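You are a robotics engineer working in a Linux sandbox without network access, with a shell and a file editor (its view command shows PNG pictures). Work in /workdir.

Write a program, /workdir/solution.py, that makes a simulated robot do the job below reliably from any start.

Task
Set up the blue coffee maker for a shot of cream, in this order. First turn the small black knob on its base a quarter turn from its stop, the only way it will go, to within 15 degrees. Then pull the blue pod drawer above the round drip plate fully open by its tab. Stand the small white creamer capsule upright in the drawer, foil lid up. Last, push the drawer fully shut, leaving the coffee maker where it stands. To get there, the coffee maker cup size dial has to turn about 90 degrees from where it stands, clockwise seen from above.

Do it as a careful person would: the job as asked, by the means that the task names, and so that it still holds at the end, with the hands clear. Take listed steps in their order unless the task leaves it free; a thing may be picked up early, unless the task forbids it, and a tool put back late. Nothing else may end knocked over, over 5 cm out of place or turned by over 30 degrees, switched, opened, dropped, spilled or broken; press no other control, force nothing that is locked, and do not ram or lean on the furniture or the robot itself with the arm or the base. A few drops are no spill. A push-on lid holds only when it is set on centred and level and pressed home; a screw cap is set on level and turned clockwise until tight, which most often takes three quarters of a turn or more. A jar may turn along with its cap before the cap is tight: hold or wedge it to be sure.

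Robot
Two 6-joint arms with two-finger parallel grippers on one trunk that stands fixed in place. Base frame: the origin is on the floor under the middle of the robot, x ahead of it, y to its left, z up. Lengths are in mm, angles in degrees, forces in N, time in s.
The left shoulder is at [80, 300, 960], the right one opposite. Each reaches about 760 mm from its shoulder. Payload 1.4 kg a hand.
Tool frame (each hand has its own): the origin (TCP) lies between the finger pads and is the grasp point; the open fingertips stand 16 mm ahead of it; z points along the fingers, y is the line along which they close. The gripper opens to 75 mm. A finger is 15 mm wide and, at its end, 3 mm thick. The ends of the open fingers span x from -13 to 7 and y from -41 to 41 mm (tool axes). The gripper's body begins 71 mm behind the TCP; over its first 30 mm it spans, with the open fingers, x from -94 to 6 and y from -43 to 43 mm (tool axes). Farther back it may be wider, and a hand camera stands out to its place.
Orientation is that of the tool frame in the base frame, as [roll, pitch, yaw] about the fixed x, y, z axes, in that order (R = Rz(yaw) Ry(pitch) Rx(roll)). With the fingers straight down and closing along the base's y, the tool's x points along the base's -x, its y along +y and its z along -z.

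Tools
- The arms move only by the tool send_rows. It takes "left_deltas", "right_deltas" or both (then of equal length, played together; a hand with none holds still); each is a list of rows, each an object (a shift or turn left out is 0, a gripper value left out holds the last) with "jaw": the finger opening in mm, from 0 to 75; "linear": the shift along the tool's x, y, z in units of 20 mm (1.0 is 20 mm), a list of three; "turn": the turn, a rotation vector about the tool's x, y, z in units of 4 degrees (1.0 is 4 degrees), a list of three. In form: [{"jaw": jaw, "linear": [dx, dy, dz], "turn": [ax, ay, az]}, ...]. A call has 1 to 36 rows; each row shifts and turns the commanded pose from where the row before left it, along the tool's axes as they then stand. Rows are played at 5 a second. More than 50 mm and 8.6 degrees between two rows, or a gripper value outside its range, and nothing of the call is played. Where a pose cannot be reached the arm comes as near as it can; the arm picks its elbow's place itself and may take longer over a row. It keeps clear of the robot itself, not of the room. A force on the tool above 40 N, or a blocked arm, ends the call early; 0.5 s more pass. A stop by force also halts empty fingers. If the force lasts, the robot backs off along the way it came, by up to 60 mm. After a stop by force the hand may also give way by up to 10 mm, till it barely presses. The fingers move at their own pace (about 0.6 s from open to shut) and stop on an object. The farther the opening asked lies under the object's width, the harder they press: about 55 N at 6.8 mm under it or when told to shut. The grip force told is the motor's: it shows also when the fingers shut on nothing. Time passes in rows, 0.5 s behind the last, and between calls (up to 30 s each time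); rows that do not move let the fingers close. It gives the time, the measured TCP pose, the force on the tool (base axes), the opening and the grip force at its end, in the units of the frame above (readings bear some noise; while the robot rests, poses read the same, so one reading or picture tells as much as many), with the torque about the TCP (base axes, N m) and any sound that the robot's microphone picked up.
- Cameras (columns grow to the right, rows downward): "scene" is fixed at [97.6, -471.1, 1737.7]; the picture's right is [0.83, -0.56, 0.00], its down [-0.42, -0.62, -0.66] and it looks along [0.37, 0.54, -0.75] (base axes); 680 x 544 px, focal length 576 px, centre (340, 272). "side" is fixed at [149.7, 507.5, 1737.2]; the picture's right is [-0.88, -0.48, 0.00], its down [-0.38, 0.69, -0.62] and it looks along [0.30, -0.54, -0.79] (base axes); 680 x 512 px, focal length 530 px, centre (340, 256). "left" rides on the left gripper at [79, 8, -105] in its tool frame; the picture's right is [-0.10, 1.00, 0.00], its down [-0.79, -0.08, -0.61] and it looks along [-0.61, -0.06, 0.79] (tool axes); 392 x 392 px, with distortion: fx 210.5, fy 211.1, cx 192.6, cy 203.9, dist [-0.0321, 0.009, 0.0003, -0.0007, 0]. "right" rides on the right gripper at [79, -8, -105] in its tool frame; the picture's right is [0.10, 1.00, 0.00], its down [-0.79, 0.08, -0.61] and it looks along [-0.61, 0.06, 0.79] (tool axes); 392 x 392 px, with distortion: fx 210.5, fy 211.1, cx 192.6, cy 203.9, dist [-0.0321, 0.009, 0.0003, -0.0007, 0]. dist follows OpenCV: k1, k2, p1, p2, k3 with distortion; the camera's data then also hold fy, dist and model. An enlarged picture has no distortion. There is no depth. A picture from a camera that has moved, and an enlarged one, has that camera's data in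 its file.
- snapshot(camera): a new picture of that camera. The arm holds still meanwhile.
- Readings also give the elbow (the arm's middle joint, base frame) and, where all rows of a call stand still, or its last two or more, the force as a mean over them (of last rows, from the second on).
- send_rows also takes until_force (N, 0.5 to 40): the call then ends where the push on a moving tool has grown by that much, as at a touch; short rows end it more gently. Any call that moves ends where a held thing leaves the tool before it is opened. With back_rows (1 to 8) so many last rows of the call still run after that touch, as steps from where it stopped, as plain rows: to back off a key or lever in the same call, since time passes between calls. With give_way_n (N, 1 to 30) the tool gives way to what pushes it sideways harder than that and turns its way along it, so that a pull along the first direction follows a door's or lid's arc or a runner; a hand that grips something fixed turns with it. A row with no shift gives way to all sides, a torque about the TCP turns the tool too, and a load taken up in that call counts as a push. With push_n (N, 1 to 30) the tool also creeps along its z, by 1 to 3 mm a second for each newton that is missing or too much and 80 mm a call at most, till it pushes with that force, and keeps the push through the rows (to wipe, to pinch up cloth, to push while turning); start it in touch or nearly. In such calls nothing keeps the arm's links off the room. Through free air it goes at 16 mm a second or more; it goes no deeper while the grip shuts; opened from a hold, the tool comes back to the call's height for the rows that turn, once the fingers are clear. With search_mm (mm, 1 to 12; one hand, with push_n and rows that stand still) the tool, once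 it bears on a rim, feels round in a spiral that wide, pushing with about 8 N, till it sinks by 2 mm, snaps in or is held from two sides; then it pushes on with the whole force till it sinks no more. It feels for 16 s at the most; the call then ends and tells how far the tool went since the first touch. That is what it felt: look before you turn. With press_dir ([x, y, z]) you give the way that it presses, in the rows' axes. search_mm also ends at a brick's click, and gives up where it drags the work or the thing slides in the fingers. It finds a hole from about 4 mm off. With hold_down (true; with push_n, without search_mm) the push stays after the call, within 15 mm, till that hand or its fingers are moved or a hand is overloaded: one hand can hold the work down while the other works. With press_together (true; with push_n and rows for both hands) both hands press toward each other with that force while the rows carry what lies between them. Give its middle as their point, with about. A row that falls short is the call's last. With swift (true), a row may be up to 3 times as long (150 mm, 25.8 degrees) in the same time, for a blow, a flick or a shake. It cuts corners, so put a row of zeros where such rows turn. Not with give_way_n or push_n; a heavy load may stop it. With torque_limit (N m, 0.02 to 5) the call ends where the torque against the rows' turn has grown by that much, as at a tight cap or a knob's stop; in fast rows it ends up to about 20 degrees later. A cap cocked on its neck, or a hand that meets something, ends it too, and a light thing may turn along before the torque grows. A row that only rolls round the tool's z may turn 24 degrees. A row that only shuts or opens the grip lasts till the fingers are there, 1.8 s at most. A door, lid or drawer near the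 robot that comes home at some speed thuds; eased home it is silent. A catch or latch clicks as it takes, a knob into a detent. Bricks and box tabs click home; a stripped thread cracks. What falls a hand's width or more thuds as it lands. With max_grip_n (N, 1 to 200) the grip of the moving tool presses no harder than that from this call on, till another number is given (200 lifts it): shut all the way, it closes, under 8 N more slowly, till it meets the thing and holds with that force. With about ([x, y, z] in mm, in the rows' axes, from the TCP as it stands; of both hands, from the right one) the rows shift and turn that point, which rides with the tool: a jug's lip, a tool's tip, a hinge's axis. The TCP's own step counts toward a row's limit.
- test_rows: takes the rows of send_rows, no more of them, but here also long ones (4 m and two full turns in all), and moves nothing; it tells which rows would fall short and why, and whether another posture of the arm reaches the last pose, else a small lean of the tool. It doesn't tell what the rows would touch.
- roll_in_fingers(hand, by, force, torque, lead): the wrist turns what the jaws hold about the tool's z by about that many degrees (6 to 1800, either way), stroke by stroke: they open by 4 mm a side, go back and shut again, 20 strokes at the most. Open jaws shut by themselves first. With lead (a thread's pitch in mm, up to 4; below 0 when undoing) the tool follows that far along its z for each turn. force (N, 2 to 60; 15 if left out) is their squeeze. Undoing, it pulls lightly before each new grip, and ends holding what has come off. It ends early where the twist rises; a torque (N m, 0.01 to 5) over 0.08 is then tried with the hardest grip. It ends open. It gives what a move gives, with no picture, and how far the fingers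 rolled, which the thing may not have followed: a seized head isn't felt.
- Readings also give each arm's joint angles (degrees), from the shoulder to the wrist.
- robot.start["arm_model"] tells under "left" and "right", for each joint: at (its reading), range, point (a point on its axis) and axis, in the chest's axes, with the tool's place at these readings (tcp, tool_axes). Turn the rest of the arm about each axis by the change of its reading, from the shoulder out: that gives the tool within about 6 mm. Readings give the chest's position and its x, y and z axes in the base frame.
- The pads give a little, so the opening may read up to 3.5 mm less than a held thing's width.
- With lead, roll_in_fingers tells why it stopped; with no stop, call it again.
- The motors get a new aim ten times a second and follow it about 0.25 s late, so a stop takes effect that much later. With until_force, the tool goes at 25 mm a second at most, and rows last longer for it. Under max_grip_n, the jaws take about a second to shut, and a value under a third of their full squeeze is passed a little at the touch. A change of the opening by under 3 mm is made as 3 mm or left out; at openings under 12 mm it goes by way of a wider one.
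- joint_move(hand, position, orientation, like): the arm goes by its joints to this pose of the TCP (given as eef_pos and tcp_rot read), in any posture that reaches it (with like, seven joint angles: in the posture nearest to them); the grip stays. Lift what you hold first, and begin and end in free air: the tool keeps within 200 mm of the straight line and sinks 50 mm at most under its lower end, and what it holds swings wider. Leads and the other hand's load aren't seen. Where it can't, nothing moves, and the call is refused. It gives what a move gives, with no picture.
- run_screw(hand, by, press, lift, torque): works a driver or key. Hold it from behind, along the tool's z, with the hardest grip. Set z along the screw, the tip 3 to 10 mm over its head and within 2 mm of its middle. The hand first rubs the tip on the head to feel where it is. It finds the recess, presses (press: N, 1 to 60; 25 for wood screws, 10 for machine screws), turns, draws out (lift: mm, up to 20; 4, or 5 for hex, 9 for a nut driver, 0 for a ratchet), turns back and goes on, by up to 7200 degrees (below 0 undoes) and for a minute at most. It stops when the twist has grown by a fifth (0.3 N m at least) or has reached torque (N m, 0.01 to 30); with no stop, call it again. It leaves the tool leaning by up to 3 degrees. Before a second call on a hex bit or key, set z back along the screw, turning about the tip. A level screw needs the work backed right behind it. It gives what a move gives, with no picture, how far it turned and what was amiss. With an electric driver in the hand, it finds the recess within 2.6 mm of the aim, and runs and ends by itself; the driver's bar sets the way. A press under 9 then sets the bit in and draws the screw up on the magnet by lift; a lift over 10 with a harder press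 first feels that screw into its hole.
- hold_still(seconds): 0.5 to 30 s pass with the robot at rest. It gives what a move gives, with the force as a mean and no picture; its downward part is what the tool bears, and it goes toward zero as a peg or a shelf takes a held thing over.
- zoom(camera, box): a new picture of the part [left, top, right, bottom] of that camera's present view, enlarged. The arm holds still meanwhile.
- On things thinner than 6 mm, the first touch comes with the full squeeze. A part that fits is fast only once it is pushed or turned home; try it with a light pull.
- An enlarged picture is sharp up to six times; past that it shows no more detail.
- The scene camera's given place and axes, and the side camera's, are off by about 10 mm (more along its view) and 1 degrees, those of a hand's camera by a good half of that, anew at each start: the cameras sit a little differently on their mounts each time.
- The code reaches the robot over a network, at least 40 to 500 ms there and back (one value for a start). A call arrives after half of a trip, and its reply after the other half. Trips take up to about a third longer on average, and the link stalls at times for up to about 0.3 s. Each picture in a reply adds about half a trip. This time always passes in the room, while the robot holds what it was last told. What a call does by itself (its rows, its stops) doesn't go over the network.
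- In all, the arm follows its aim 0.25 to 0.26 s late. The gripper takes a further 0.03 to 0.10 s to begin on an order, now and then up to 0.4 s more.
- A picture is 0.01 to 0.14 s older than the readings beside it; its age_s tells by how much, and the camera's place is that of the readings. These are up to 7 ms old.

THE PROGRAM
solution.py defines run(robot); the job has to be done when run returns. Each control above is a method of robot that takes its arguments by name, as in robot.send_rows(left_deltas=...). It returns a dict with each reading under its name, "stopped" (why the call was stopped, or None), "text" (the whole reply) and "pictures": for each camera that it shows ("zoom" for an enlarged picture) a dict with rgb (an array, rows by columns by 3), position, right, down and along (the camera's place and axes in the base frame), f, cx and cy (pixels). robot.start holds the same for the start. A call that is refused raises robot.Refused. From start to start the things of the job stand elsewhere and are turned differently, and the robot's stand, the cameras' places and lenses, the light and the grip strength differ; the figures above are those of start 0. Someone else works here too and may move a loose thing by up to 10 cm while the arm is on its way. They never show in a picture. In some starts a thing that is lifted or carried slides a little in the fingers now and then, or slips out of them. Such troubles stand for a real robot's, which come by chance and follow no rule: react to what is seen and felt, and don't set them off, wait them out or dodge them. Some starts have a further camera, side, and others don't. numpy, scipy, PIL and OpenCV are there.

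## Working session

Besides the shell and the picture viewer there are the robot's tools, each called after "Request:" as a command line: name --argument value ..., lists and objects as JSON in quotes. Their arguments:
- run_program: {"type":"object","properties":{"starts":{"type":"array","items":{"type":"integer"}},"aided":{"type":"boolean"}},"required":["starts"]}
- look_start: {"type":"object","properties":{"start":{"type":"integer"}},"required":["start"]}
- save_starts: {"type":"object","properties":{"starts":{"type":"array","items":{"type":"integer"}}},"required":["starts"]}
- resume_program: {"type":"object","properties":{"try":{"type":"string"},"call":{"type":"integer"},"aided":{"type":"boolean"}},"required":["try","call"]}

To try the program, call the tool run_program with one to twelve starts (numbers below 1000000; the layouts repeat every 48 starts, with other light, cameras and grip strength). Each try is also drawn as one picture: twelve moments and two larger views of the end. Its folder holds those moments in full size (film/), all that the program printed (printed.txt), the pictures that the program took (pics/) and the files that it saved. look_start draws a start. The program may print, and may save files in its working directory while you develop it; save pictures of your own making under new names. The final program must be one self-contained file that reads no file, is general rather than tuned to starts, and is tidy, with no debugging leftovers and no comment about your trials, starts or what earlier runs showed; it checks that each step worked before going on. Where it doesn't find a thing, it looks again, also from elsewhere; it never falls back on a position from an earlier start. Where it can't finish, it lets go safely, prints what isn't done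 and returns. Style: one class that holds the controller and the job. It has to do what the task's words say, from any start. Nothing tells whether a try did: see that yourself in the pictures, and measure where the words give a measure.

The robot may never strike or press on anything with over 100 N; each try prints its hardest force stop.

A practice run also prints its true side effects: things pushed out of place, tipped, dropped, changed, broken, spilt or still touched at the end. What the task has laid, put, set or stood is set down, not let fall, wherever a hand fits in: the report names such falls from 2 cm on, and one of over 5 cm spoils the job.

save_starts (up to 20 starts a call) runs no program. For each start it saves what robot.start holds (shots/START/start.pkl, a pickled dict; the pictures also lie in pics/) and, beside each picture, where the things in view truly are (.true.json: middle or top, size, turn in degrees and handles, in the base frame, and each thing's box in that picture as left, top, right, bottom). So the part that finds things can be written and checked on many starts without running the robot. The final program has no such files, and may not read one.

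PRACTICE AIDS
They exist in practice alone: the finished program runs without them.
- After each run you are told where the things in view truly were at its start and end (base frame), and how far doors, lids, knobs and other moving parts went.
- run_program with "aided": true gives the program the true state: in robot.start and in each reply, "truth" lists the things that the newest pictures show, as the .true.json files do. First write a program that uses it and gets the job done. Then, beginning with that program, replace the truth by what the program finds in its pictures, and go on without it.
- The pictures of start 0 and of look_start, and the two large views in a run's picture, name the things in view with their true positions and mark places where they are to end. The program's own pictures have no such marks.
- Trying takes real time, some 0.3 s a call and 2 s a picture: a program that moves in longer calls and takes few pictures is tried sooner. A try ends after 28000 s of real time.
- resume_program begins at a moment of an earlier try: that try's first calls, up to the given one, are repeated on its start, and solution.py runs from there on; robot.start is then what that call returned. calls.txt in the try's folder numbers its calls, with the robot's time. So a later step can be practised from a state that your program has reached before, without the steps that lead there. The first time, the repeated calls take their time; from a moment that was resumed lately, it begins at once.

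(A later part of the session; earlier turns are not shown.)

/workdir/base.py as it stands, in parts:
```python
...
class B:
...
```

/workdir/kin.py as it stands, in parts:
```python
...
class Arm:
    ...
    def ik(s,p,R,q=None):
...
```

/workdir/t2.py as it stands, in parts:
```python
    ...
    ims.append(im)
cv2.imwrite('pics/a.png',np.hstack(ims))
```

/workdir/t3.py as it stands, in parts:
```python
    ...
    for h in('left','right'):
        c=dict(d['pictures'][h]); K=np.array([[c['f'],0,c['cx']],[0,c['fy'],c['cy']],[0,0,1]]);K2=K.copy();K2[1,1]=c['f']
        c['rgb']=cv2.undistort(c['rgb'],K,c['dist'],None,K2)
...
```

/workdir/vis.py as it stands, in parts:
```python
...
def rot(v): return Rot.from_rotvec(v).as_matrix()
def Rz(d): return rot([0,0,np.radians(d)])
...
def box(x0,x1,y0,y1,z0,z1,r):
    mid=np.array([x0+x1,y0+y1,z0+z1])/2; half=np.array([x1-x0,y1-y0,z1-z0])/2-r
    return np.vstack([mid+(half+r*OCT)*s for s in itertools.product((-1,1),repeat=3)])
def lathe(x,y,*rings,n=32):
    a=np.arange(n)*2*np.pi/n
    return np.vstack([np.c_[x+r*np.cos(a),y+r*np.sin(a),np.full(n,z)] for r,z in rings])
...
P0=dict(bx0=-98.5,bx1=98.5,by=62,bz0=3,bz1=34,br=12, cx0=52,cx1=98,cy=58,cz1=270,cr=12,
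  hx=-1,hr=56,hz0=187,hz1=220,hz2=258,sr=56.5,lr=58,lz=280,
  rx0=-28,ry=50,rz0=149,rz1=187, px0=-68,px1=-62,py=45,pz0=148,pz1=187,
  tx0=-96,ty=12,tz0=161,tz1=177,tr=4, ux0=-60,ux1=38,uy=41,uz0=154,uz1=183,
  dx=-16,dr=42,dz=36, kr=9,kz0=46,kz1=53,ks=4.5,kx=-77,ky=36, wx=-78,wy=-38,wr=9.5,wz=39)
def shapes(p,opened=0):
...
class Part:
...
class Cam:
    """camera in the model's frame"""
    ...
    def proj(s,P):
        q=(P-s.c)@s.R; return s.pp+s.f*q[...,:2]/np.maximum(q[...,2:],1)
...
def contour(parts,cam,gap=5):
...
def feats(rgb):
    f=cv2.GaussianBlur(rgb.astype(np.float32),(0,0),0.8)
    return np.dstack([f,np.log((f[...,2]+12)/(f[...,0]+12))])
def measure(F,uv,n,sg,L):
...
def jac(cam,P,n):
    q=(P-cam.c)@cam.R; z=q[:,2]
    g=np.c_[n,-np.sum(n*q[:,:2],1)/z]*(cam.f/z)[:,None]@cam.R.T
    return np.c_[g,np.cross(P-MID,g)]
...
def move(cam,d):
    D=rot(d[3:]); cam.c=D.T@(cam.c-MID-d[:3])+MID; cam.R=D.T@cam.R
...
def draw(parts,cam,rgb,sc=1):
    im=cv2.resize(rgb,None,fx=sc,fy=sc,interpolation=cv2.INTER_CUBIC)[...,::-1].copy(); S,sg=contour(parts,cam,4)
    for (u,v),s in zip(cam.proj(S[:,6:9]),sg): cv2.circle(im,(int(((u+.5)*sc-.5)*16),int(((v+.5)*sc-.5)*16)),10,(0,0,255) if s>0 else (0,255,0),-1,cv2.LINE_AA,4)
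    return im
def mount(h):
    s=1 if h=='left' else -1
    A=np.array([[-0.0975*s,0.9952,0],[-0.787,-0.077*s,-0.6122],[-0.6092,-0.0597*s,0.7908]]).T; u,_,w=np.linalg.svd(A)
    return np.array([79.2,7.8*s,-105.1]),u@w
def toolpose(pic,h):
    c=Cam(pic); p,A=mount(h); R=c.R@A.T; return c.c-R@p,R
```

```bash
cd /workdir; cat >> vis.py <<'E'
FV=np.array([[7.56,25.59,-55],[7.23,7.54,-10.79],[7.2,2.66,16.29],[6.83,0,16.02],[-6.1,-.41,13],[-44.13,1.91,-28]])
def handmask(pic,h,w,e=np.zeros(3),grow=4):
    p,R=toolpose(pic,h); cam=Cam(pic,R,p); cam.c=cam.c+e; M=np.zeros(pic['rgb'].shape[:2],np.uint8)
    for V in [np.vstack([FV,[[8,36,-66],[-70,0,-62]]])*[1,s,1]+[0,s*w/2,0] for s in(1,-1)]+[box(-94,9,-70,70,-125,-61,0)]:
        cv2.fillConvexPoly(M,cv2.convexHull(cam.proj(V).astype(np.int32)),1)
    g=int(grow*pic['f']/210); return cv2.dilate(M,np.ones((2*g+1,2*g+1)))>0
def search(parts,cam,F,mask,reach,k=3):
    b=cv2.GaussianBlur(F[...,3],(0,0),k); G=np.dstack([cv2.Sobel(b,-1,1,0),cv2.Sobel(b,-1,0,1)])*k/8
    G/=np.linalg.norm(G,axis=2,keepdims=True)+0.03; G[mask]=0; G=np.pad(G,((1,1),(1,1),(0,0)))
    S,sg=contour(parts,cam,8); uv=cam.proj(S[:,6:9]); n=-S[:,4:6]*sg[:,None]; m=uv.mean(0)
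    a=np.arange(-reach,reach+1,k); sh=np.stack(np.meshgrid(a,a),-1).reshape(-1,2); best=(-1,)
    for roll in(-5,0,5):
        Q=Rz(roll)[:2,:2]
        for sc in(.94,1,1.06):
            q=np.clip((m+sc*(uv-m)@Q.T+sh[:,None]+1.5).astype(int),0,np.array(G.shape[1::-1])-1)
            s=np.einsum('ijk,jk->i',G[q[...,1],q[...,0]],n@Q.T)/len(n); i=np.argmax(s)
            if s[i]>best[0]: best=(s[i],m+sc*(uv-m)@Q.T+sh[i])
    for it in range(3):
        P=S[:,6:9]; J=np.vstack([jac(cam,P,np.tile(e,(len(P),1))) for e in np.eye(2)]); r=(best[1]-cam.proj(P)).T.ravel()
        move(cam,np.linalg.solve(J.T@J+np.diag([1.]*3+[3e4]*3),J.T@r))
    return best[0]
def meas2(parts,cam,F,mask,L):
    S,sg=contour(parts,cam); P,n=S[:,6:9],S[:,4:6]; uv=cam.proj(P)
    r,w=measure(F,uv,n,sg,L); i=(uv+.5).astype(int); ok=~mask[i[:,1],i[:,0]]
    return S[ok],r[ok],w[ok]
def refine(parts,cam,F,mask,Ls=(10,8,6,4,3,3)):
    for L in Ls:
        S,r,w=meas2(parts,cam,F,mask,L); J=jac(cam,S[:,6:9],S[:,4:6]); d=np.zeros(6)
        for c in (L,L/2,L/3,L/4,L/4):
            ww=w/(1+((r-J@d)/max(c,1.2))**2)**2
            d=np.linalg.solve(J.T@(J*ww[:,None])+np.diag([.01]*3+[300]*3),J.T@(ww*r))
        move(cam,d)
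    e=np.abs(r-J@d); return np.mean(w*(e<1.5)),len(r)
E
cat > t4.py <<'E'
from vis import *
import pickle
np.set_printoptions(precision=2,suppress=True,linewidth=160)
P=dict(P0,dx=-8,dr=46,hx=-3,hr=59,sr=59.5,lr=60,rx0=-31,tx0=-94,pz0=151,cx0=49,lz=281,kz1=55,kz0=48)
parts=[Part(*x) for x in shapes(P)]
obs=[]
for run in ['005_start0','005_start1','005_start4','005_start26','005_start39','004_start5','006_start0','006_start26']:
    L=pickle.load(open(f'runs/{run}/log.pkl','rb'))
    d=np.array([t for r in L for t in r[2]['truth'] if 'dial' in t['name']][0]['centre']); R=Rz(-7); t=d-R@[-77,36,44]
    seen=set()
    for a,c,r in L:
        if 'zoom' not in r['pictures']: continue
        pic=r['pictures']['zoom']
        if c in('left','right'):
            if run[:3]=='006':
                if (a,c) in seen: continue
                seen.add((a,c))
            mask=handmask(pic,c,75,grow=9)
        elif a in('whole','front'): mask=np.zeros(pic['rgb'].shape[:2],bool)
        else: continue
        cam=Cam(pic,R,t);F=feats(pic['rgb']); s=search(parts,cam,F,mask,60); q=refine(parts,cam,F,mask)
        obs.append(dict(pic=pic,cam=cam,F=F,mask=mask,name=(run,c,a),R=R,t=t))
keys=[k for k in P if k not in('kx','wx','bz1','hz2','ux0','ux1','uz1','cx1')]
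for it,L in enumerate((10,8,6,5,4,3,3,3)):
    parts=[Part(*x) for x in shapes(P)]; V=[p.v for p in parts]
    dV=[[ (b[1]-a)/.01 for a,b in zip(V,shapes(dict(P,**{k:P[k]+.01})))] for k in keys]
    off=np.cumsum([0]+[len(v) for v in V]); dV=np.array([np.vstack(x) for x in dV])
    H=np.eye(len(keys))*.5;g=np.zeros(len(keys));Q=[]
    for o in obs:
        cam=o['cam']; Q.append(refine(parts,cam,o['F'],o['mask'],(L,))[0]); S,r,w=meas2(parts,cam,o['F'],o['mask'],L)
        J=jac(cam,S[:,6:9],S[:,4:6]); i=(off[S[:,0].astype(int)]+S[:,1]).astype(int);j=(off[S[:,0].astype(int)]+S[:,2]).astype(int)
        K=np.einsum('kij,ij->ik',dV[:,i]*(1-S[:,3:4])+dV[:,j]*S[:,3:4],J[:,:3]); w=w/(1+(r/max(1.2,L/2))**2)**2
        A=np.linalg.inv(J.T@(J*w[:,None])+1e-3*np.eye(6)); B=K.T@(J*w[:,None])
        H+=K.T@(K*w[:,None])-B@A@B.T; g+=K.T@(w*r)-B@A@(J.T@(w*r))
    for k,v,wt in (('ky',36,100),('wy',-38,100),('bx1',98.5,100),('bx0',-98.5,100),('by',62,100),('cz1',270,100)):
        i=keys.index(k);H[i,i]+=wt;g[i]+=wt*(v-P[k])
    d=np.linalg.solve(H,g)
    for k,x in zip(keys,d): P[k]+=x
    print(it,np.mean(Q),np.abs(d).max())
print({k:round(float(v),1) for k,v in P.items()}); print(np.array(Q))
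pickle.dump((P,obs),open('ba.pkl','wb'))
parts=[Part(*x) for x in shapes(P)]
ims=[draw(parts,obs[i]['cam'],obs[i]['pic']['rgb'],680/obs[i]['pic']['rgb'].shape[0])[:680,:680] for i in (1,9,22,26,29,30)]
cv2.imwrite('pics/a.png',np.vstack([np.hstack(ims[:3]),np.hstack(ims[3:])]))
E
time python3 t4.py
```

```text
0 0.4450896090891381 5.392018371734317
1 0.6320544641741208 1.6476488397887663
2 0.6682325746200221 0.8122608180231009
3 0.6715953890624491 0.3095614000390802
4 0.6699995825675492 0.39753633603171734
5 0.6663278267754801 0.5150321882875084
6 0.663757569804464 0.670691625444528
7 0.6627040745495579 0.8649529129046314
{'bx0': -97.8, 'bx1': 98.7, 'by': 62.3, 'bz0': 0.1, 'bz1': 34.0, 'br': 13.3, 'cx0': 54.6, 'cx1': 98.0, 'cy': 57.9, 'cz1': 269.6, 'cr': 16.2, 'hx': -6.7, 'hr': 60.2, 'hz0': 186.6, 'hz1': 222.8, 'hz2': 258.0, 'sr': 61.1, 'lr': 59.5, 'lz': 281.3, 'rx0': -36.8, 'ry': 53.7, 'rz0': 147.6, 'rz1': 187.0, 'px0': -68.6, 'px1': -62.2, 'py': 45.1, 'pz0': 151.9, 'pz1': 188.3, 'tx0': -94.9, 'ty': 12.2, 'tz0': 162.7, 'tz1': 176.4, 'tr': 3.7, 'ux0': -60.0, 'ux1': 38.0, 'uy': 37.3, 'uz0': 152.1, 'uz1': 183.0, 'dx': -5.8, 'dr': 45.7, 'dz': 35.9, 'kr': 9.6, 'kz0': 41.2, 'kz1': 49.1, 'ks': 4.8, 'kx': -77.0, 'ky': 36.1, 'wx': -78.0, 'wy': -38.2, 'wr': 8.8, 'wz': 38.9}
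[0.73 0.74 0.64 0.61 0.68 0.66 0.76 0.8  0.63 0.65 0.73 0.83 0.74 0.82 0.61 0.65 0.63 0.7  0.76 0.81 0.5  0.62 0.52 0.52 0.72 0.5  0.5  0.51 0.45 0.69 0.78
 0.66 0.48 0.73 0.81]
real	0m22.470s
user	0m33.535s
sys	0m2.651s
```

View /workdir/pics/a.png

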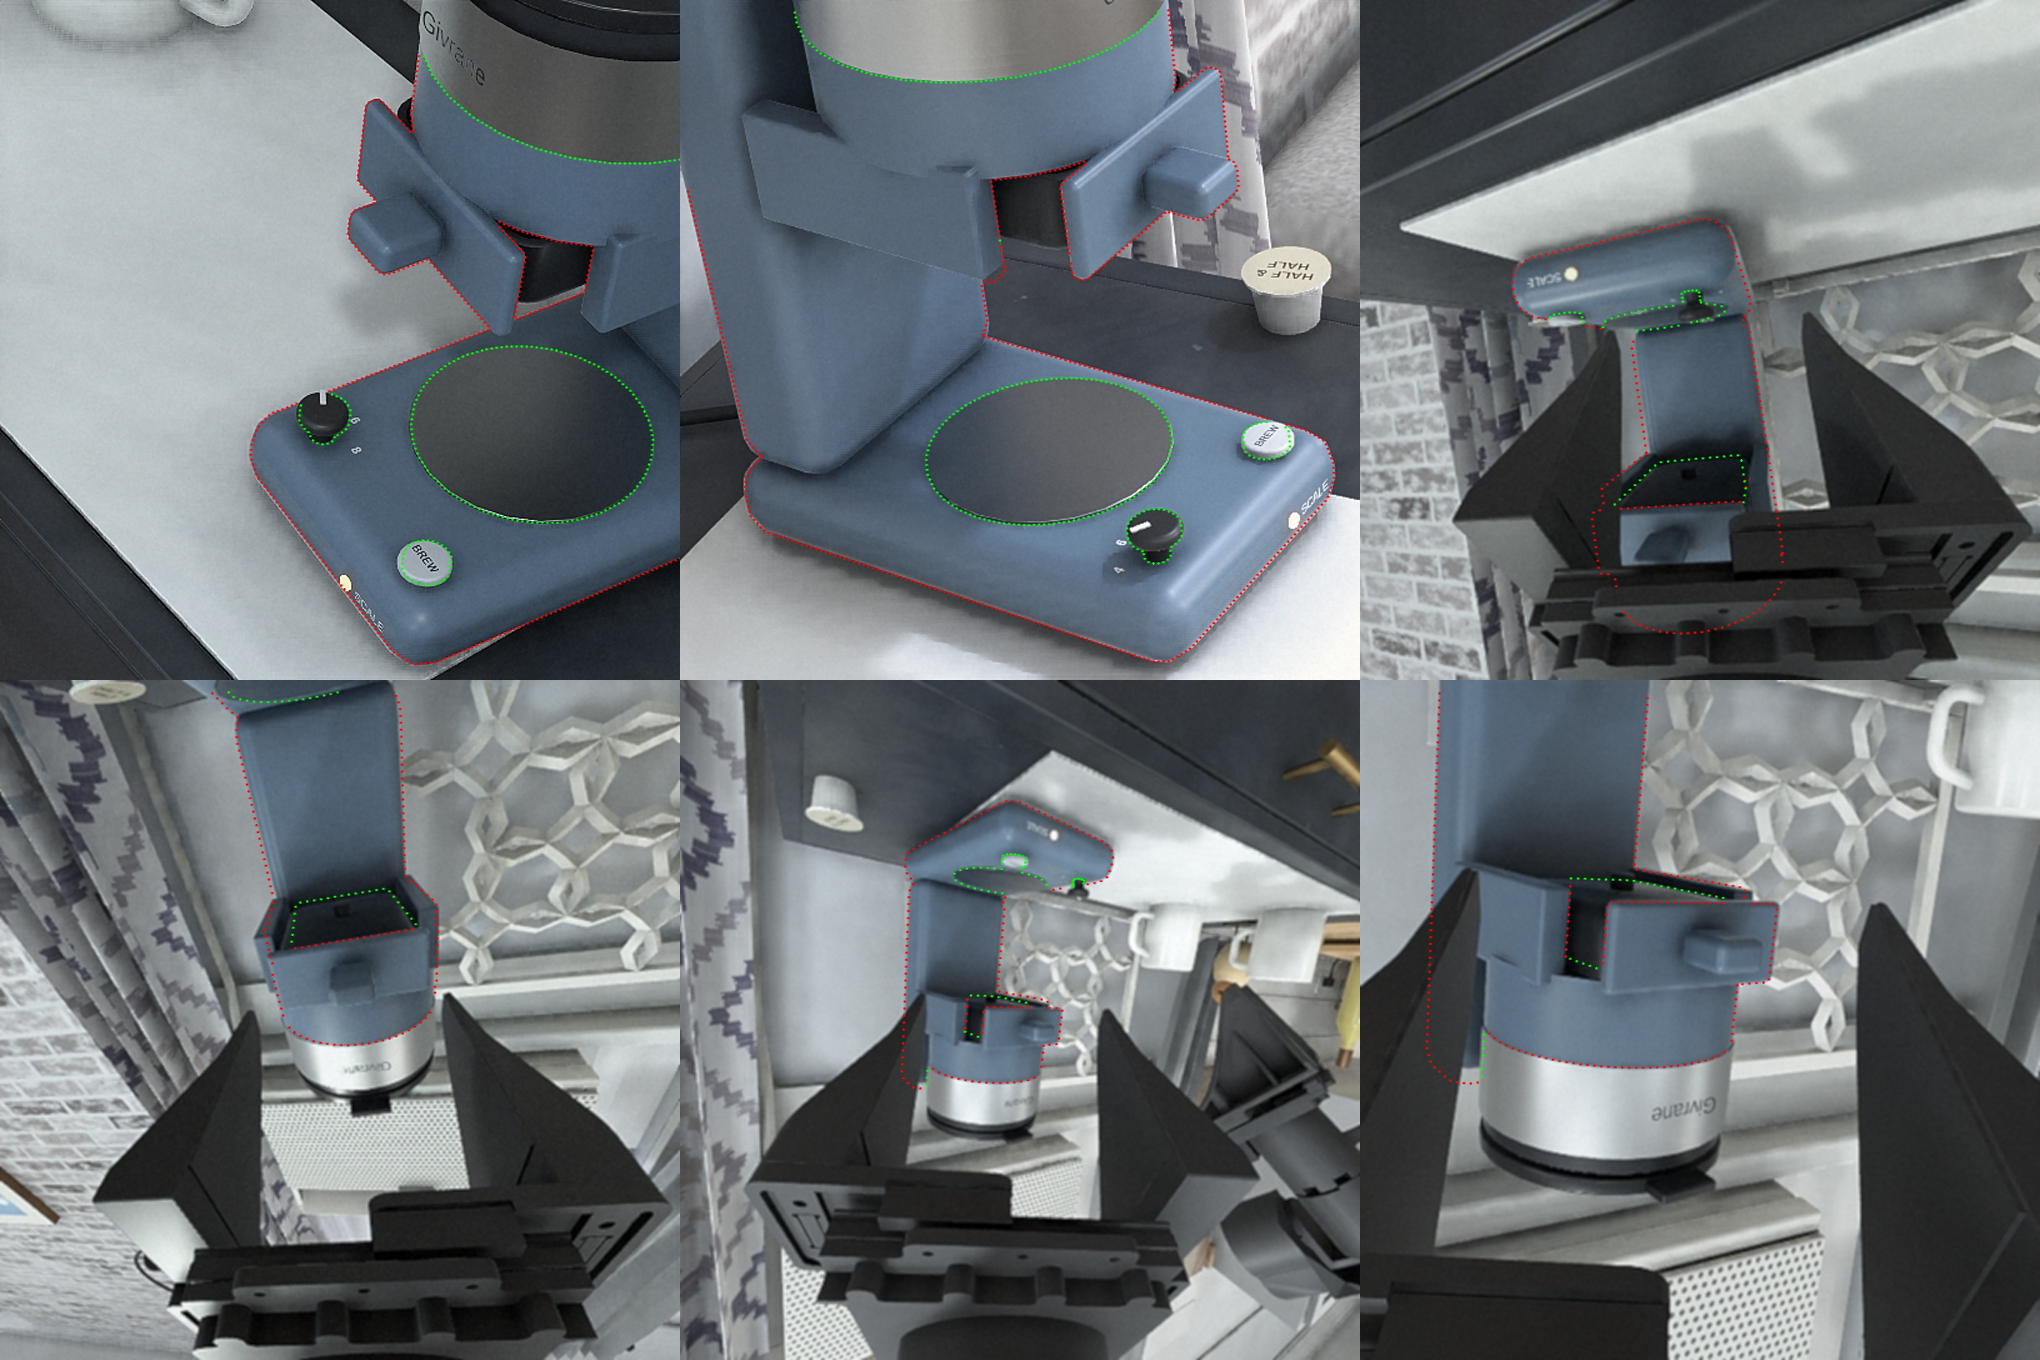

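```bash
cd /workdir; cat > t5.py <<'E'
from vis import *
from kin import Arm
import pickle
np.set_printoptions(precision=1,suppress=True,linewidth=160)
P,obs=pickle.load(open('ba.pkl','rb'))
for o in obs:
    run,c,a=o['name']; cam=o['cam']; s=int(run.split('start')[1])
    Rc=o['R']@cam.R; pc=o['R']@cam.c+o['t']; g=Cam(o['pic'])
    if c in('scene','side'):
        print(o['name'],pc-g.c,np.degrees(Rot.from_matrix(Rc@g.R.T).as_rotvec())) if s in(0,26) else 0; continue
    e={(0,'left'):[.8,3.1,-1.6],(0,'right'):[7.1,-3.2,-5.3],(26,'left'):[2.6,1.8,-8],(26,'right'):[6.6,-4.4,-5]}.get((s,c),[0,0,0])
    m,A=mount(c); R=Rc@A.T; p=pc-R@(m+e); p0,R0=toolpose(o['pic'],c)
    arm=Arm(pickle.load(open(f'shots/{s}/start.pkl','rb')),c); q0=arm.ik(p0,R0)[0]; q=arm.ik(p,R,q0)[0]
    print(o['name'],p0,'dp',p-p0,'dR',np.degrees(Rot.from_matrix(R@R0.T).as_rotvec()),'q',q0,'dq',q-q0)
E
python3 t5.py
```

```text
('005_start0', 'scene', 'whole') [-16.2  -7.5   2. ] [ 0.9 -0.1  0.3]
('005_start0', 'scene', 'front') [-17.9  -6.5   2.2] [ 0.9 -0.1  0.2]
('005_start0', 'side', 'whole') [-9.9 10.6  4.3] [ 0.6 -0.3 -0.1]
('005_start0', 'side', 'front') [-6.4  9.9  2.5] [ 0.6 -0.3 -0.3]
('005_start26', 'scene', 'whole') [-9.9 -2.7 -8.4] [ 0.1 -0.8  0.7]
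('005_start26', 'scene', 'front') [-10.6  -4.8  -8.2] [ 0.2 -0.8  0.7]
('005_start26', 'side', 'whole') [-13.8   7.   10.3] [-0.1  0.1  0.6]
('005_start26', 'side', 'front') [-12.    6.5  10.6] [-0.1  0.1  0.6]
('004_start5', 'left', '') [ 495.1  112.1 1050.2] dp [-1.1 -0.4 -6.8] dR [ 4.7  2.1 -1.9] q [25.9  7.3 95.6 23.  98.9  6.1] dq [ 0.8  2.3 -3.2  4.3  1.1 -3.3]
('004_start5', 'left', '') [ 538.2  133.8 1084.1] dp [ -2.7  -5.1 -10.7] dR [ 3.6  1.1 -2.3] q [18.  24.3 60.2 50.3 85.2 -4.8] dq [ 1.4  1.6 -1.2  2.   1.6 -2.8]
('004_start5', 'left', '') [ 568.7  117.7 1029.9] dp [-5.7 -2.6 -8.7] dR [ 4.8  2.5 -0.1] q [20.9 22.1 81.2 22.5 94.6  3.4] dq [ 1.7  2.  -3.2  5.1  3.4 -1.8]
('004_start5', 'left', '') [ 581.9  148.5 1039.1] dp [ -7.7  -9.9 -11. ] dR [4.4 0.2 0.9] q [  8.5  29.3  67.7  35.6  57.4 -26.8] dq [ 2.8 -1.   2.4 -0.1  5.6 -0.6]
('004_start5', 'left', '') [ 496.4   79.6 1114.4] dp [-3.9 -4.6 -9.8] dR [ 5.   1.2 -0.4] q [ 33.   10.9  79.5  32.8 111.9  13.3] dq [ 1.9  2.  -1.6  2.5  3.2 -2.2]
('004_start5', 'left', '') [ 532.4   71.7 1117.1] dp [ -2.6  -8.6 -10. ] dR [5.  2.2 0.4] q [ 32.7   9.8  92.3   5.6 114.3   7.4] dq [ 2.1  2.7 -3.5  4.5  3.4 -2.2]
('004_start5', 'left', '') [ 544.2   72.  1121. ] dp [ -0.3 -17.6 -12.8] dR [3.  2.2 4. ] q [ 32.9   8.8 107.6 -26.1 115.6   0.3] dq [ 3.8  4.  -4.4  3.4  7.8 -1.1]
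('006_start0', 'left', 'full') [ 459.5  150.  1102.4] dp [  0.3   8.9 -24.7] dR [1.9 5.8 0.5] q [20.9 -3.  95.1 32.2 90.9  0.4] dq [-1.4  3.3 -1.6  4.4 -0.9 -0.4]
('006_start0', 'left', 'tips') [ 459.5  150.  1102.4] dp [  0.8  10.  -23.9] dR [ 2.   5.9 -0. ] q [20.9 -3.  95.1 32.2 90.9  0.4] dq [-1.8  3.5 -2.   4.8 -1.5 -1. ]
('006_start0', 'right', 'full') [ 423.9  -91.9 1096.7] dp [-5.5 -0.4  0.6] dR [-1.4  1.1 -2.3] q [ 29.5 -10.9 110.   16.5  89.2  -0.2] dq [ 1.8 -0.  -1.4  3.   4.   1.3]
('006_start0', 'right', 'tips') [ 423.9  -91.9 1096.7] dp [-9.9 -3.8  1.2] dR [-1.4  2.  -2.1] q [ 29.5 -10.9 110.   16.5  89.2  -0.2] dq [ 1.4 -0.7 -1.6  4.7  3.2  1.4]
('006_start26', 'left', 'full') [ 555.9  198.9 1102.6] dp [-2.7  3.2 -9.8] dR [-0.6  2.2 -1.5] q [ 9.3 15.2 74.8 34.7 81.6 -5.9] dq [-1.1  0.7 -0.   1.5 -2.7 -0.7]
('006_start26', 'left', 'tips') [ 556.   198.9 1102.6] dp [-3.4  2.9 -8.9] dR [-0.5  2.6 -1.5] q [ 9.3 15.2 74.8 34.7 81.6 -5.9] dq [-1.1  1.  -0.9  2.5 -2.6 -0.8]
('006_start26', 'right', 'full') [ 526.8  -43.9 1098.1] dp [-7.5 -1.3  8.8] dR [ 0.8  0.9 -0.4] q [28.4 13.9 84.3 17.3 88.6 -0.6] dq [ 0.2 -1.2 -0.8  2.4  0.1  1.3]
('006_start26', 'right', 'tips') [ 526.8  -43.9 1098.2] dp [-11.2  -4.1   7.7] dR [ 1.1  1.3 -0.4] q [28.4 13.9 84.2 17.3 88.6 -0.6] dq [-0.1 -2.1  0.4  2.3 -0.4  1.5]
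```

```bash
cd /workdir; cat > t6.py <<'E'
from vis import *
import pickle
np.set_printoptions(precision=1,suppress=True,linewidth=160)
P,obs=pickle.load(open('ba.pkl','rb')); parts=[Part(*x) for x in shapes(P)]
L=pickle.load(open('runs/004_start5/log.pkl','rb')); O=[o for o in obs if o['name'][0]=='004_start5']
st=pickle.load(open('shots/5/start.pkl','rb')); R,t=O[0]['R'],O[0]['t']
ims=[]
for c,k,ypl in (('scene',4,-37.5),('side',4,37.5),('scene',6,-37.5)):
    pic=st['pictures'][c]; cam=Cam(pic,R,t); F=feats(pic['rgb']); m=np.zeros(F.shape[:2],bool); search(parts,cam,F,m,30,2); print(refine(parts,cam,F,m))
    z=[r['pictures']['zoom'] for a,cc,r in L if cc==c][k]; cam.f=z['f'];cam.pp=np.array([z['cx'],z['cy']])
    hc=O[k]['cam']; mp,A=mount('left'); Rt=hc.R@A.T; pt=hc.c-Rt@mp
    # align on the fingertips by eye later; draw grid
    sc=1.6; im=cv2.resize((255*(z['rgb']/255.)**.6).astype(np.uint8),None,fx=sc,fy=sc,interpolation=cv2.INTER_CUBIC)[...,::-1].copy()
    pr=lambda p: tuple(((cam.proj(pt+Rt@np.array(p,float))+.5)*sc).astype(int))
    for x in range(-100,21,20):
        cv2.line(im,pr([x,ypl,20]),pr([x,ypl,-100]),(0,0,255),1); cv2.putText(im,str(x),pr([x,ypl,24]),0,.45,(0,0,255),1)
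    for zz in range(-100,21,20):
        cv2.line(im,pr([20,ypl,zz]),pr([-100,ypl,zz]),(0,0,255),1); cv2.putText(im,str(zz),pr([28,ypl,zz]),0,.45,(255,0,0),1)
    for s in(1,-1):
        for a,b in zip(FV[:-1],FV[1:]): cv2.line(im,pr(a*[1,s,1]+[0,s*37.5,0]),pr(b*[1,s,1]+[0,s*37.5,0]),(0,255,0),1)
    cv2.circle(im,pr(mp),4,(0,255,255),-1)
    ims.append(np.pad(im,((0,871-im.shape[0]),(0,0),(0,0))))
cv2.imwrite('pics/a.png',np.hstack([ims[0][:,:950],ims[1][:,60:1050]]));cv2.imwrite('pics/b.png',ims[2])
E
python3 t6.py
```

```text
(np.float64(0.8294349690322359), 277)
(np.float64(0.6251704367278329), 195)
(np.float64(0.8294349690322359), 277)
```

View /workdir/pics/a.png

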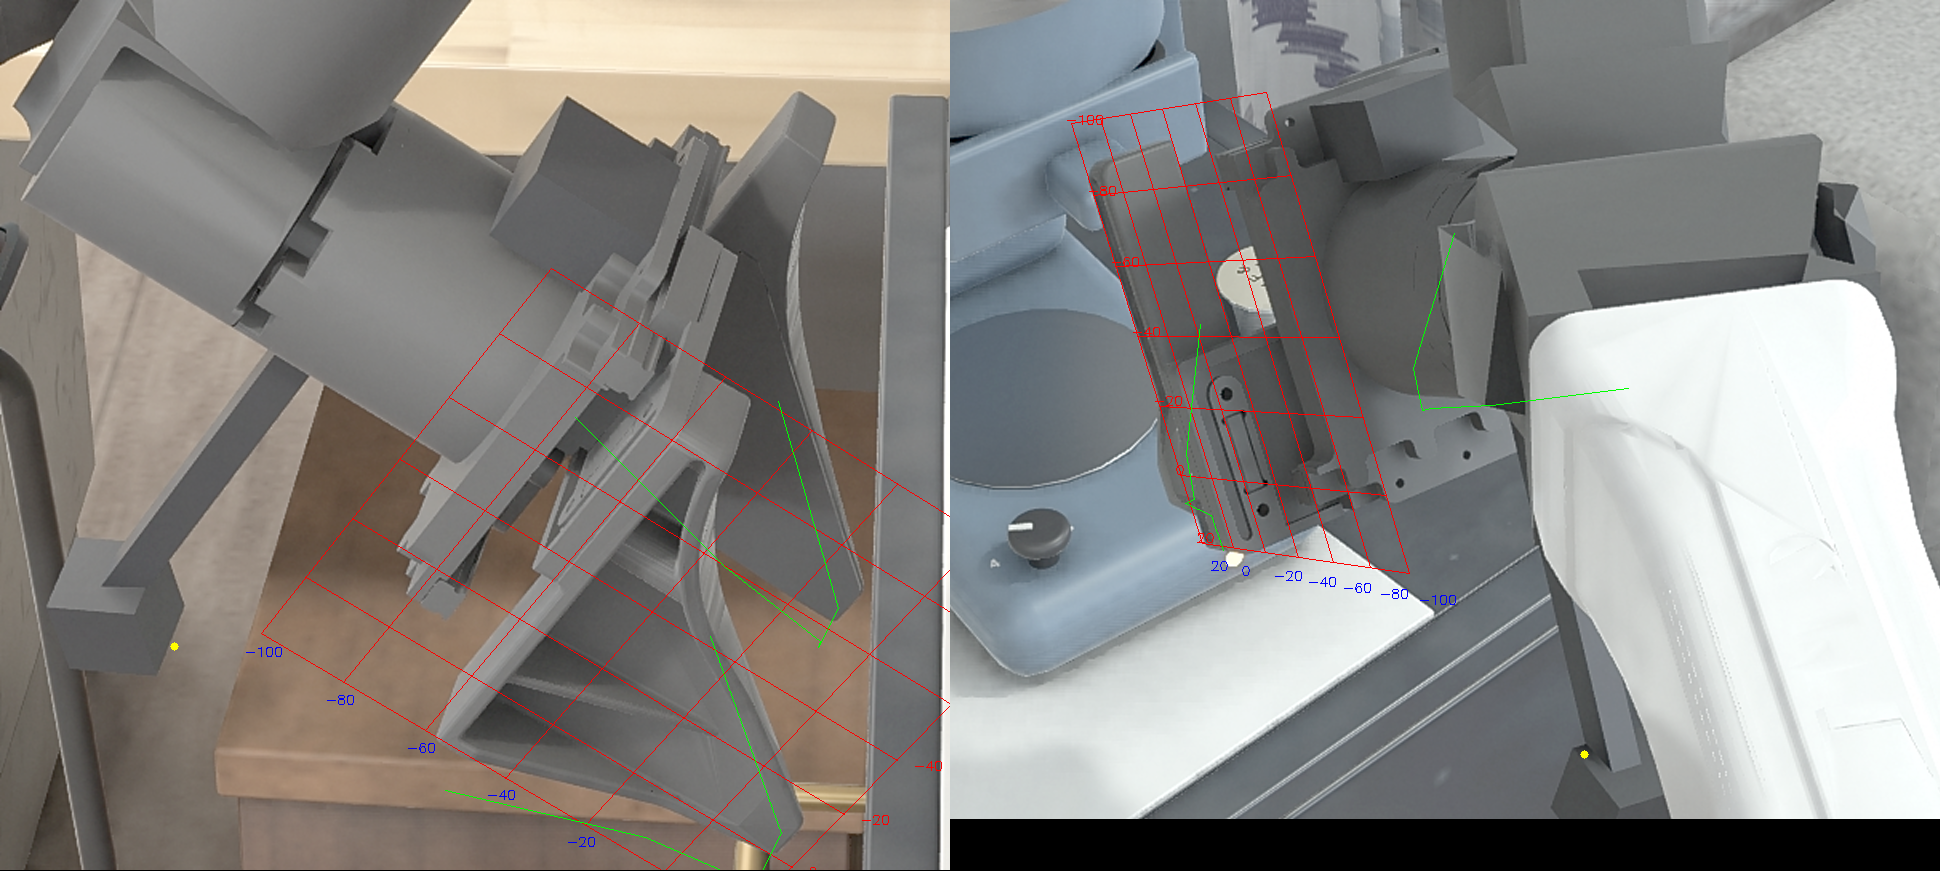

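```bash
cd /workdir; cat > t6.py <<'E'
from vis import *
import pickle
np.set_printoptions(precision=1,suppress=True,linewidth=160)
P,obs=pickle.load(open('ba.pkl','rb')); parts=[Part(*x) for x in shapes(P)]
L=pickle.load(open('runs/006_start26/log.pkl','rb'))
ims=[]
for k,h,e in ((0,'left',[2.6,1.8,-8,.22,-.12,1.04]),(1,'right',[6.6,-4.4,-5,.1,-.32,-.27])):
    O=[o for o in obs if o['name']==('006_start26',h,'full')][0]
    cam=[o for o in obs if o['name']==('005_start26','scene','whole')][0]['cam']
    z=[r['pictures']['zoom'] for a,cc,r in L if cc=='scene'][k]; cam.f=z['f'];cam.pp=np.array([z['cx'],z['cy']])
    hc=O['cam']; mp,A=mount(h); mp=mp+e[:3]; A=rot(np.radians(e[3:]))@A; Rt=hc.R@A.T; pt=hc.c-Rt@mp
    sc=1.6; im=cv2.resize((255*(z['rgb']/255.)**.6).astype(np.uint8),None,fx=sc,fy=sc,interpolation=cv2.INTER_CUBIC)[...,::-1].copy()
    pr=lambda p: tuple(((cam.proj(pt+Rt@np.array(p,float))+.5)*sc).astype(int))
    ypl=37.5
    for x in range(-100,21,20):
        cv2.line(im,pr([x,ypl,20]),pr([x,ypl,-100]),(0,0,255),1); cv2.putText(im,str(x),pr([x,ypl,24]),0,.45,(0,0,255),1)
    for zz in range(-100,21,20):
        cv2.line(im,pr([20,ypl,zz]),pr([-100,ypl,zz]),(0,0,255),1); cv2.putText(im,str(zz),pr([-108,ypl,zz]),0,.45,(255,0,0),1)
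    for s in(1,-1):
        for a,b in zip(FV[:-1],FV[1:]): cv2.line(im,pr(a*[1,s,1]+[0,s*37.5,0]),pr(b*[1,s,1]+[0,s*37.5,0]),(0,255,0),1)
    cv2.circle(im,pr(mp),4,(0,255,255),-1)
    C=np.array(list(itertools.product((-12,12),(-12,12),(-26,-2))))@A.T+mp
    for i,j in itertools.combinations(range(8),2):
        if bin(i^j).count('1')==1: cv2.line(im,pr(C[i]),pr(C[j]),(0,255,255),1)
    ims.append(im[:,:1020])
cv2.imwrite('pics/a.png',np.hstack(ims))
E
python3 t6.py
```

```text
(no output)
```

View /workdir/pics/a.png

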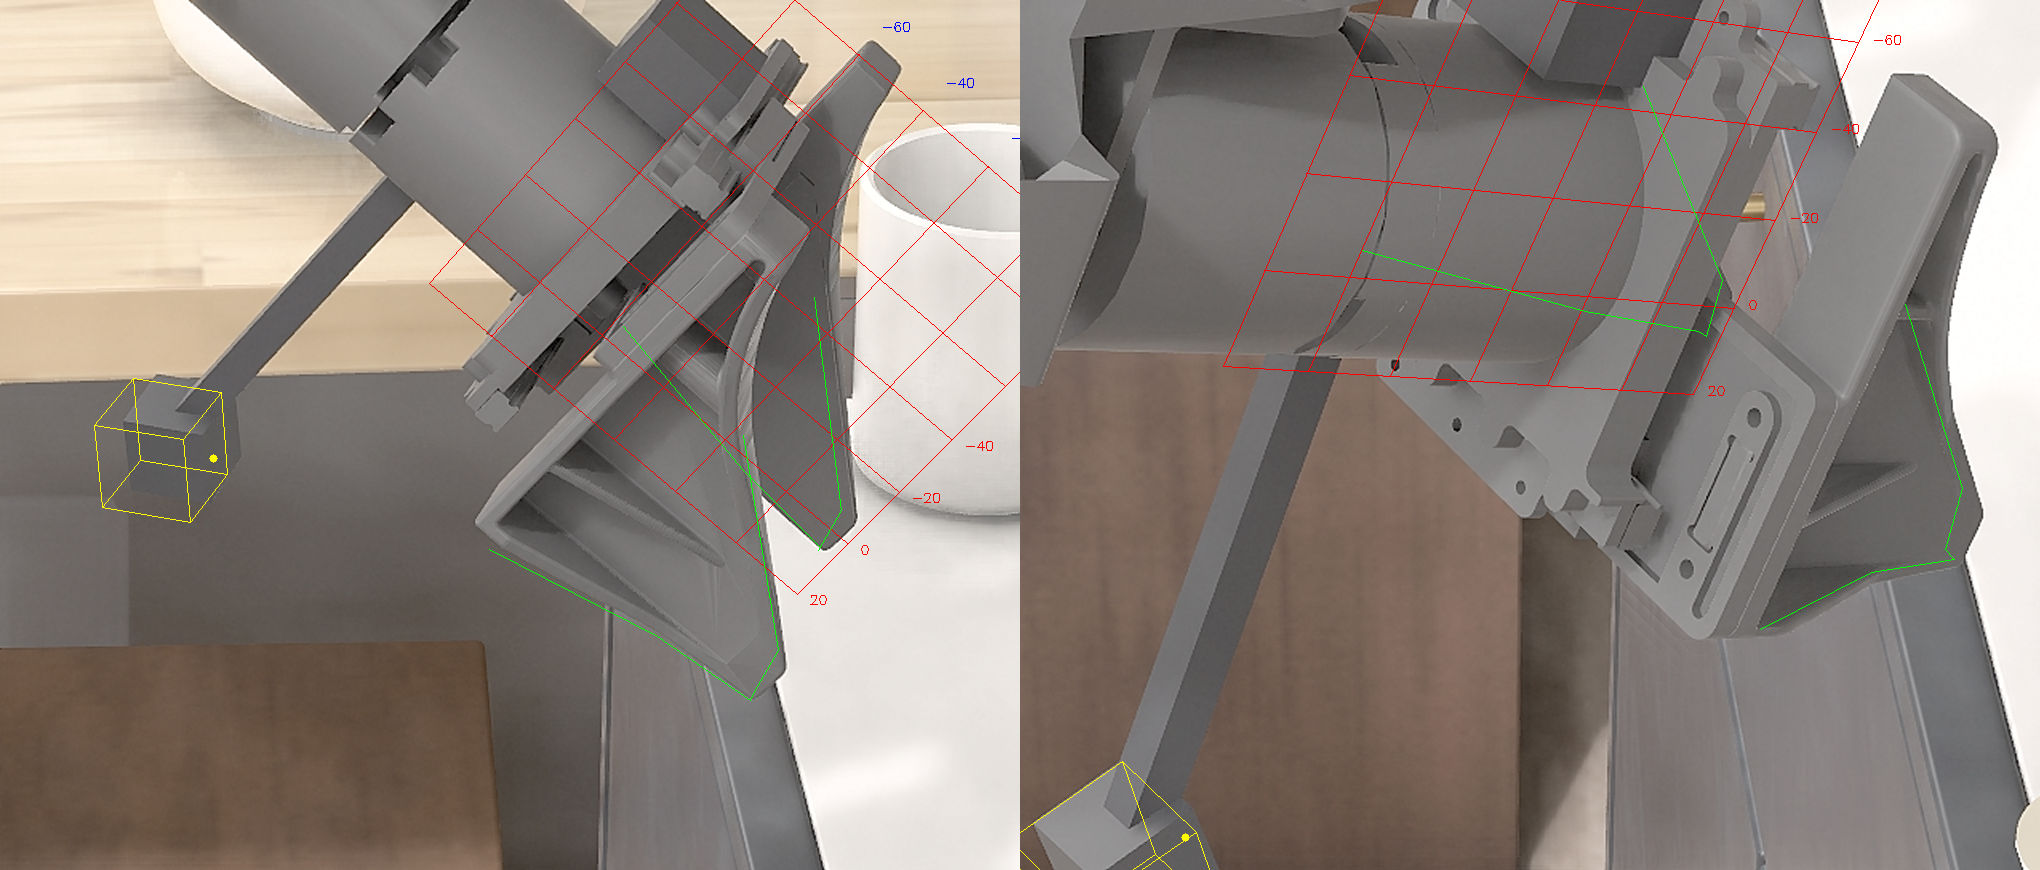

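```bash
cd /workdir; cat > t7.py <<'E'
from vis import *
import pickle
np.set_printoptions(precision=2,suppress=True,linewidth=160)
P,obs=pickle.load(open('ba.pkl','rb'))
ims=[]
for s in (0,1,4,26,39):
    L=pickle.load(open(f'runs/005_start{s}/log.pkl','rb'))
    for a,c,r in L:
        if a!='cup': continue
        o=[o for o in obs if o['name']==(f'005_start{s}',c,'whole')][0]; cam=o['cam']; z=r['pictures']['zoom']; cam.f=z['f'];cam.pp=np.array([z['cx'],z['cy']])
        cup=o['R'].T@(np.array([t for t in r['truth'] if 'creamer' in t['name']][0]['centre'])-o['t'])-[0,0,12]
        u,v=cam.proj(cup+[0,0,12]).astype(int); im=z['rgb'][...,::-1].copy()
        lid=cam.proj(cup+lathe(0,0,(16,24))).astype(int).clip(0,500); col=np.median(z['rgb'][lid[:,1],lid[:,0]],0)
        print(s,c,cup,col,np.log((col+12)/(col[0]+12)),np.percentile(z['rgb'],99,axis=(0,1)))
        for V in (lathe(0,0,(19,23),(19,24)),lathe(0,0,(13,0),(16,23))):
            q=cam.proj(V+cup); cv2.polylines(im,[(cv2.convexHull(q.astype(np.float32))*16).astype(np.int32)],True,(0,0,255),1,cv2.LINE_AA,4)
        im=np.pad(im,((100,100),(100,100),(0,0))); ims.append(cv2.resize(im[v+10:v+190,u+10:u+190],None,fx=2,fy=2))
cv2.imwrite('pics/a.png',np.vstack([np.hstack(ims[:5]),np.hstack(ims[5:10])]))
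E
python3 t7.py
```

```text
0 scene [   5.71 -145.27   -3.  ] [235.5 239.  231. ] [ 0.    0.01 -0.02] [237. 241. 234.]
0 side [   5.71 -145.27   -3.  ] [201. 198. 177.] [ 0.   -0.01 -0.12] [206. 207. 214.]
1 scene [ -80.05 -168.9    -3.  ] [234. 226. 204.] [ 0.   -0.03 -0.13] [236. 231. 229.]
1 side [ -80.05 -168.9    -3.  ] [216.  212.5 189. ] [ 0.   -0.02 -0.13] [255. 255. 255.]
4 scene [ -10.09 -164.34   -3.  ] [224.  220.  204.5] [ 0.   -0.02 -0.09] [226. 222. 220.]
4 side [ -10.09 -164.34   -3.  ] [220. 216. 206.] [ 0.   -0.02 -0.06] [236. 234. 234.]
26 scene [-132.12  -97.71   -3.  ] [217.5 202.5 177. ] [ 0.   -0.07 -0.19] [255. 249. 245.]
26 side [-132.12  -97.71   -3.  ] [205.  202.5 179. ] [ 0.   -0.01 -0.13] [236. 242. 240.]
39 scene [ -86.62 -164.67   -3.  ] [243. 228. 199.] [ 0.   -0.06 -0.19] [247. 232. 215.]
39 side [ -86.62 -164.67   -3.  ] [182.  176.  155.5] [ 0.   -0.03 -0.15] [249. 249. 248.]
```

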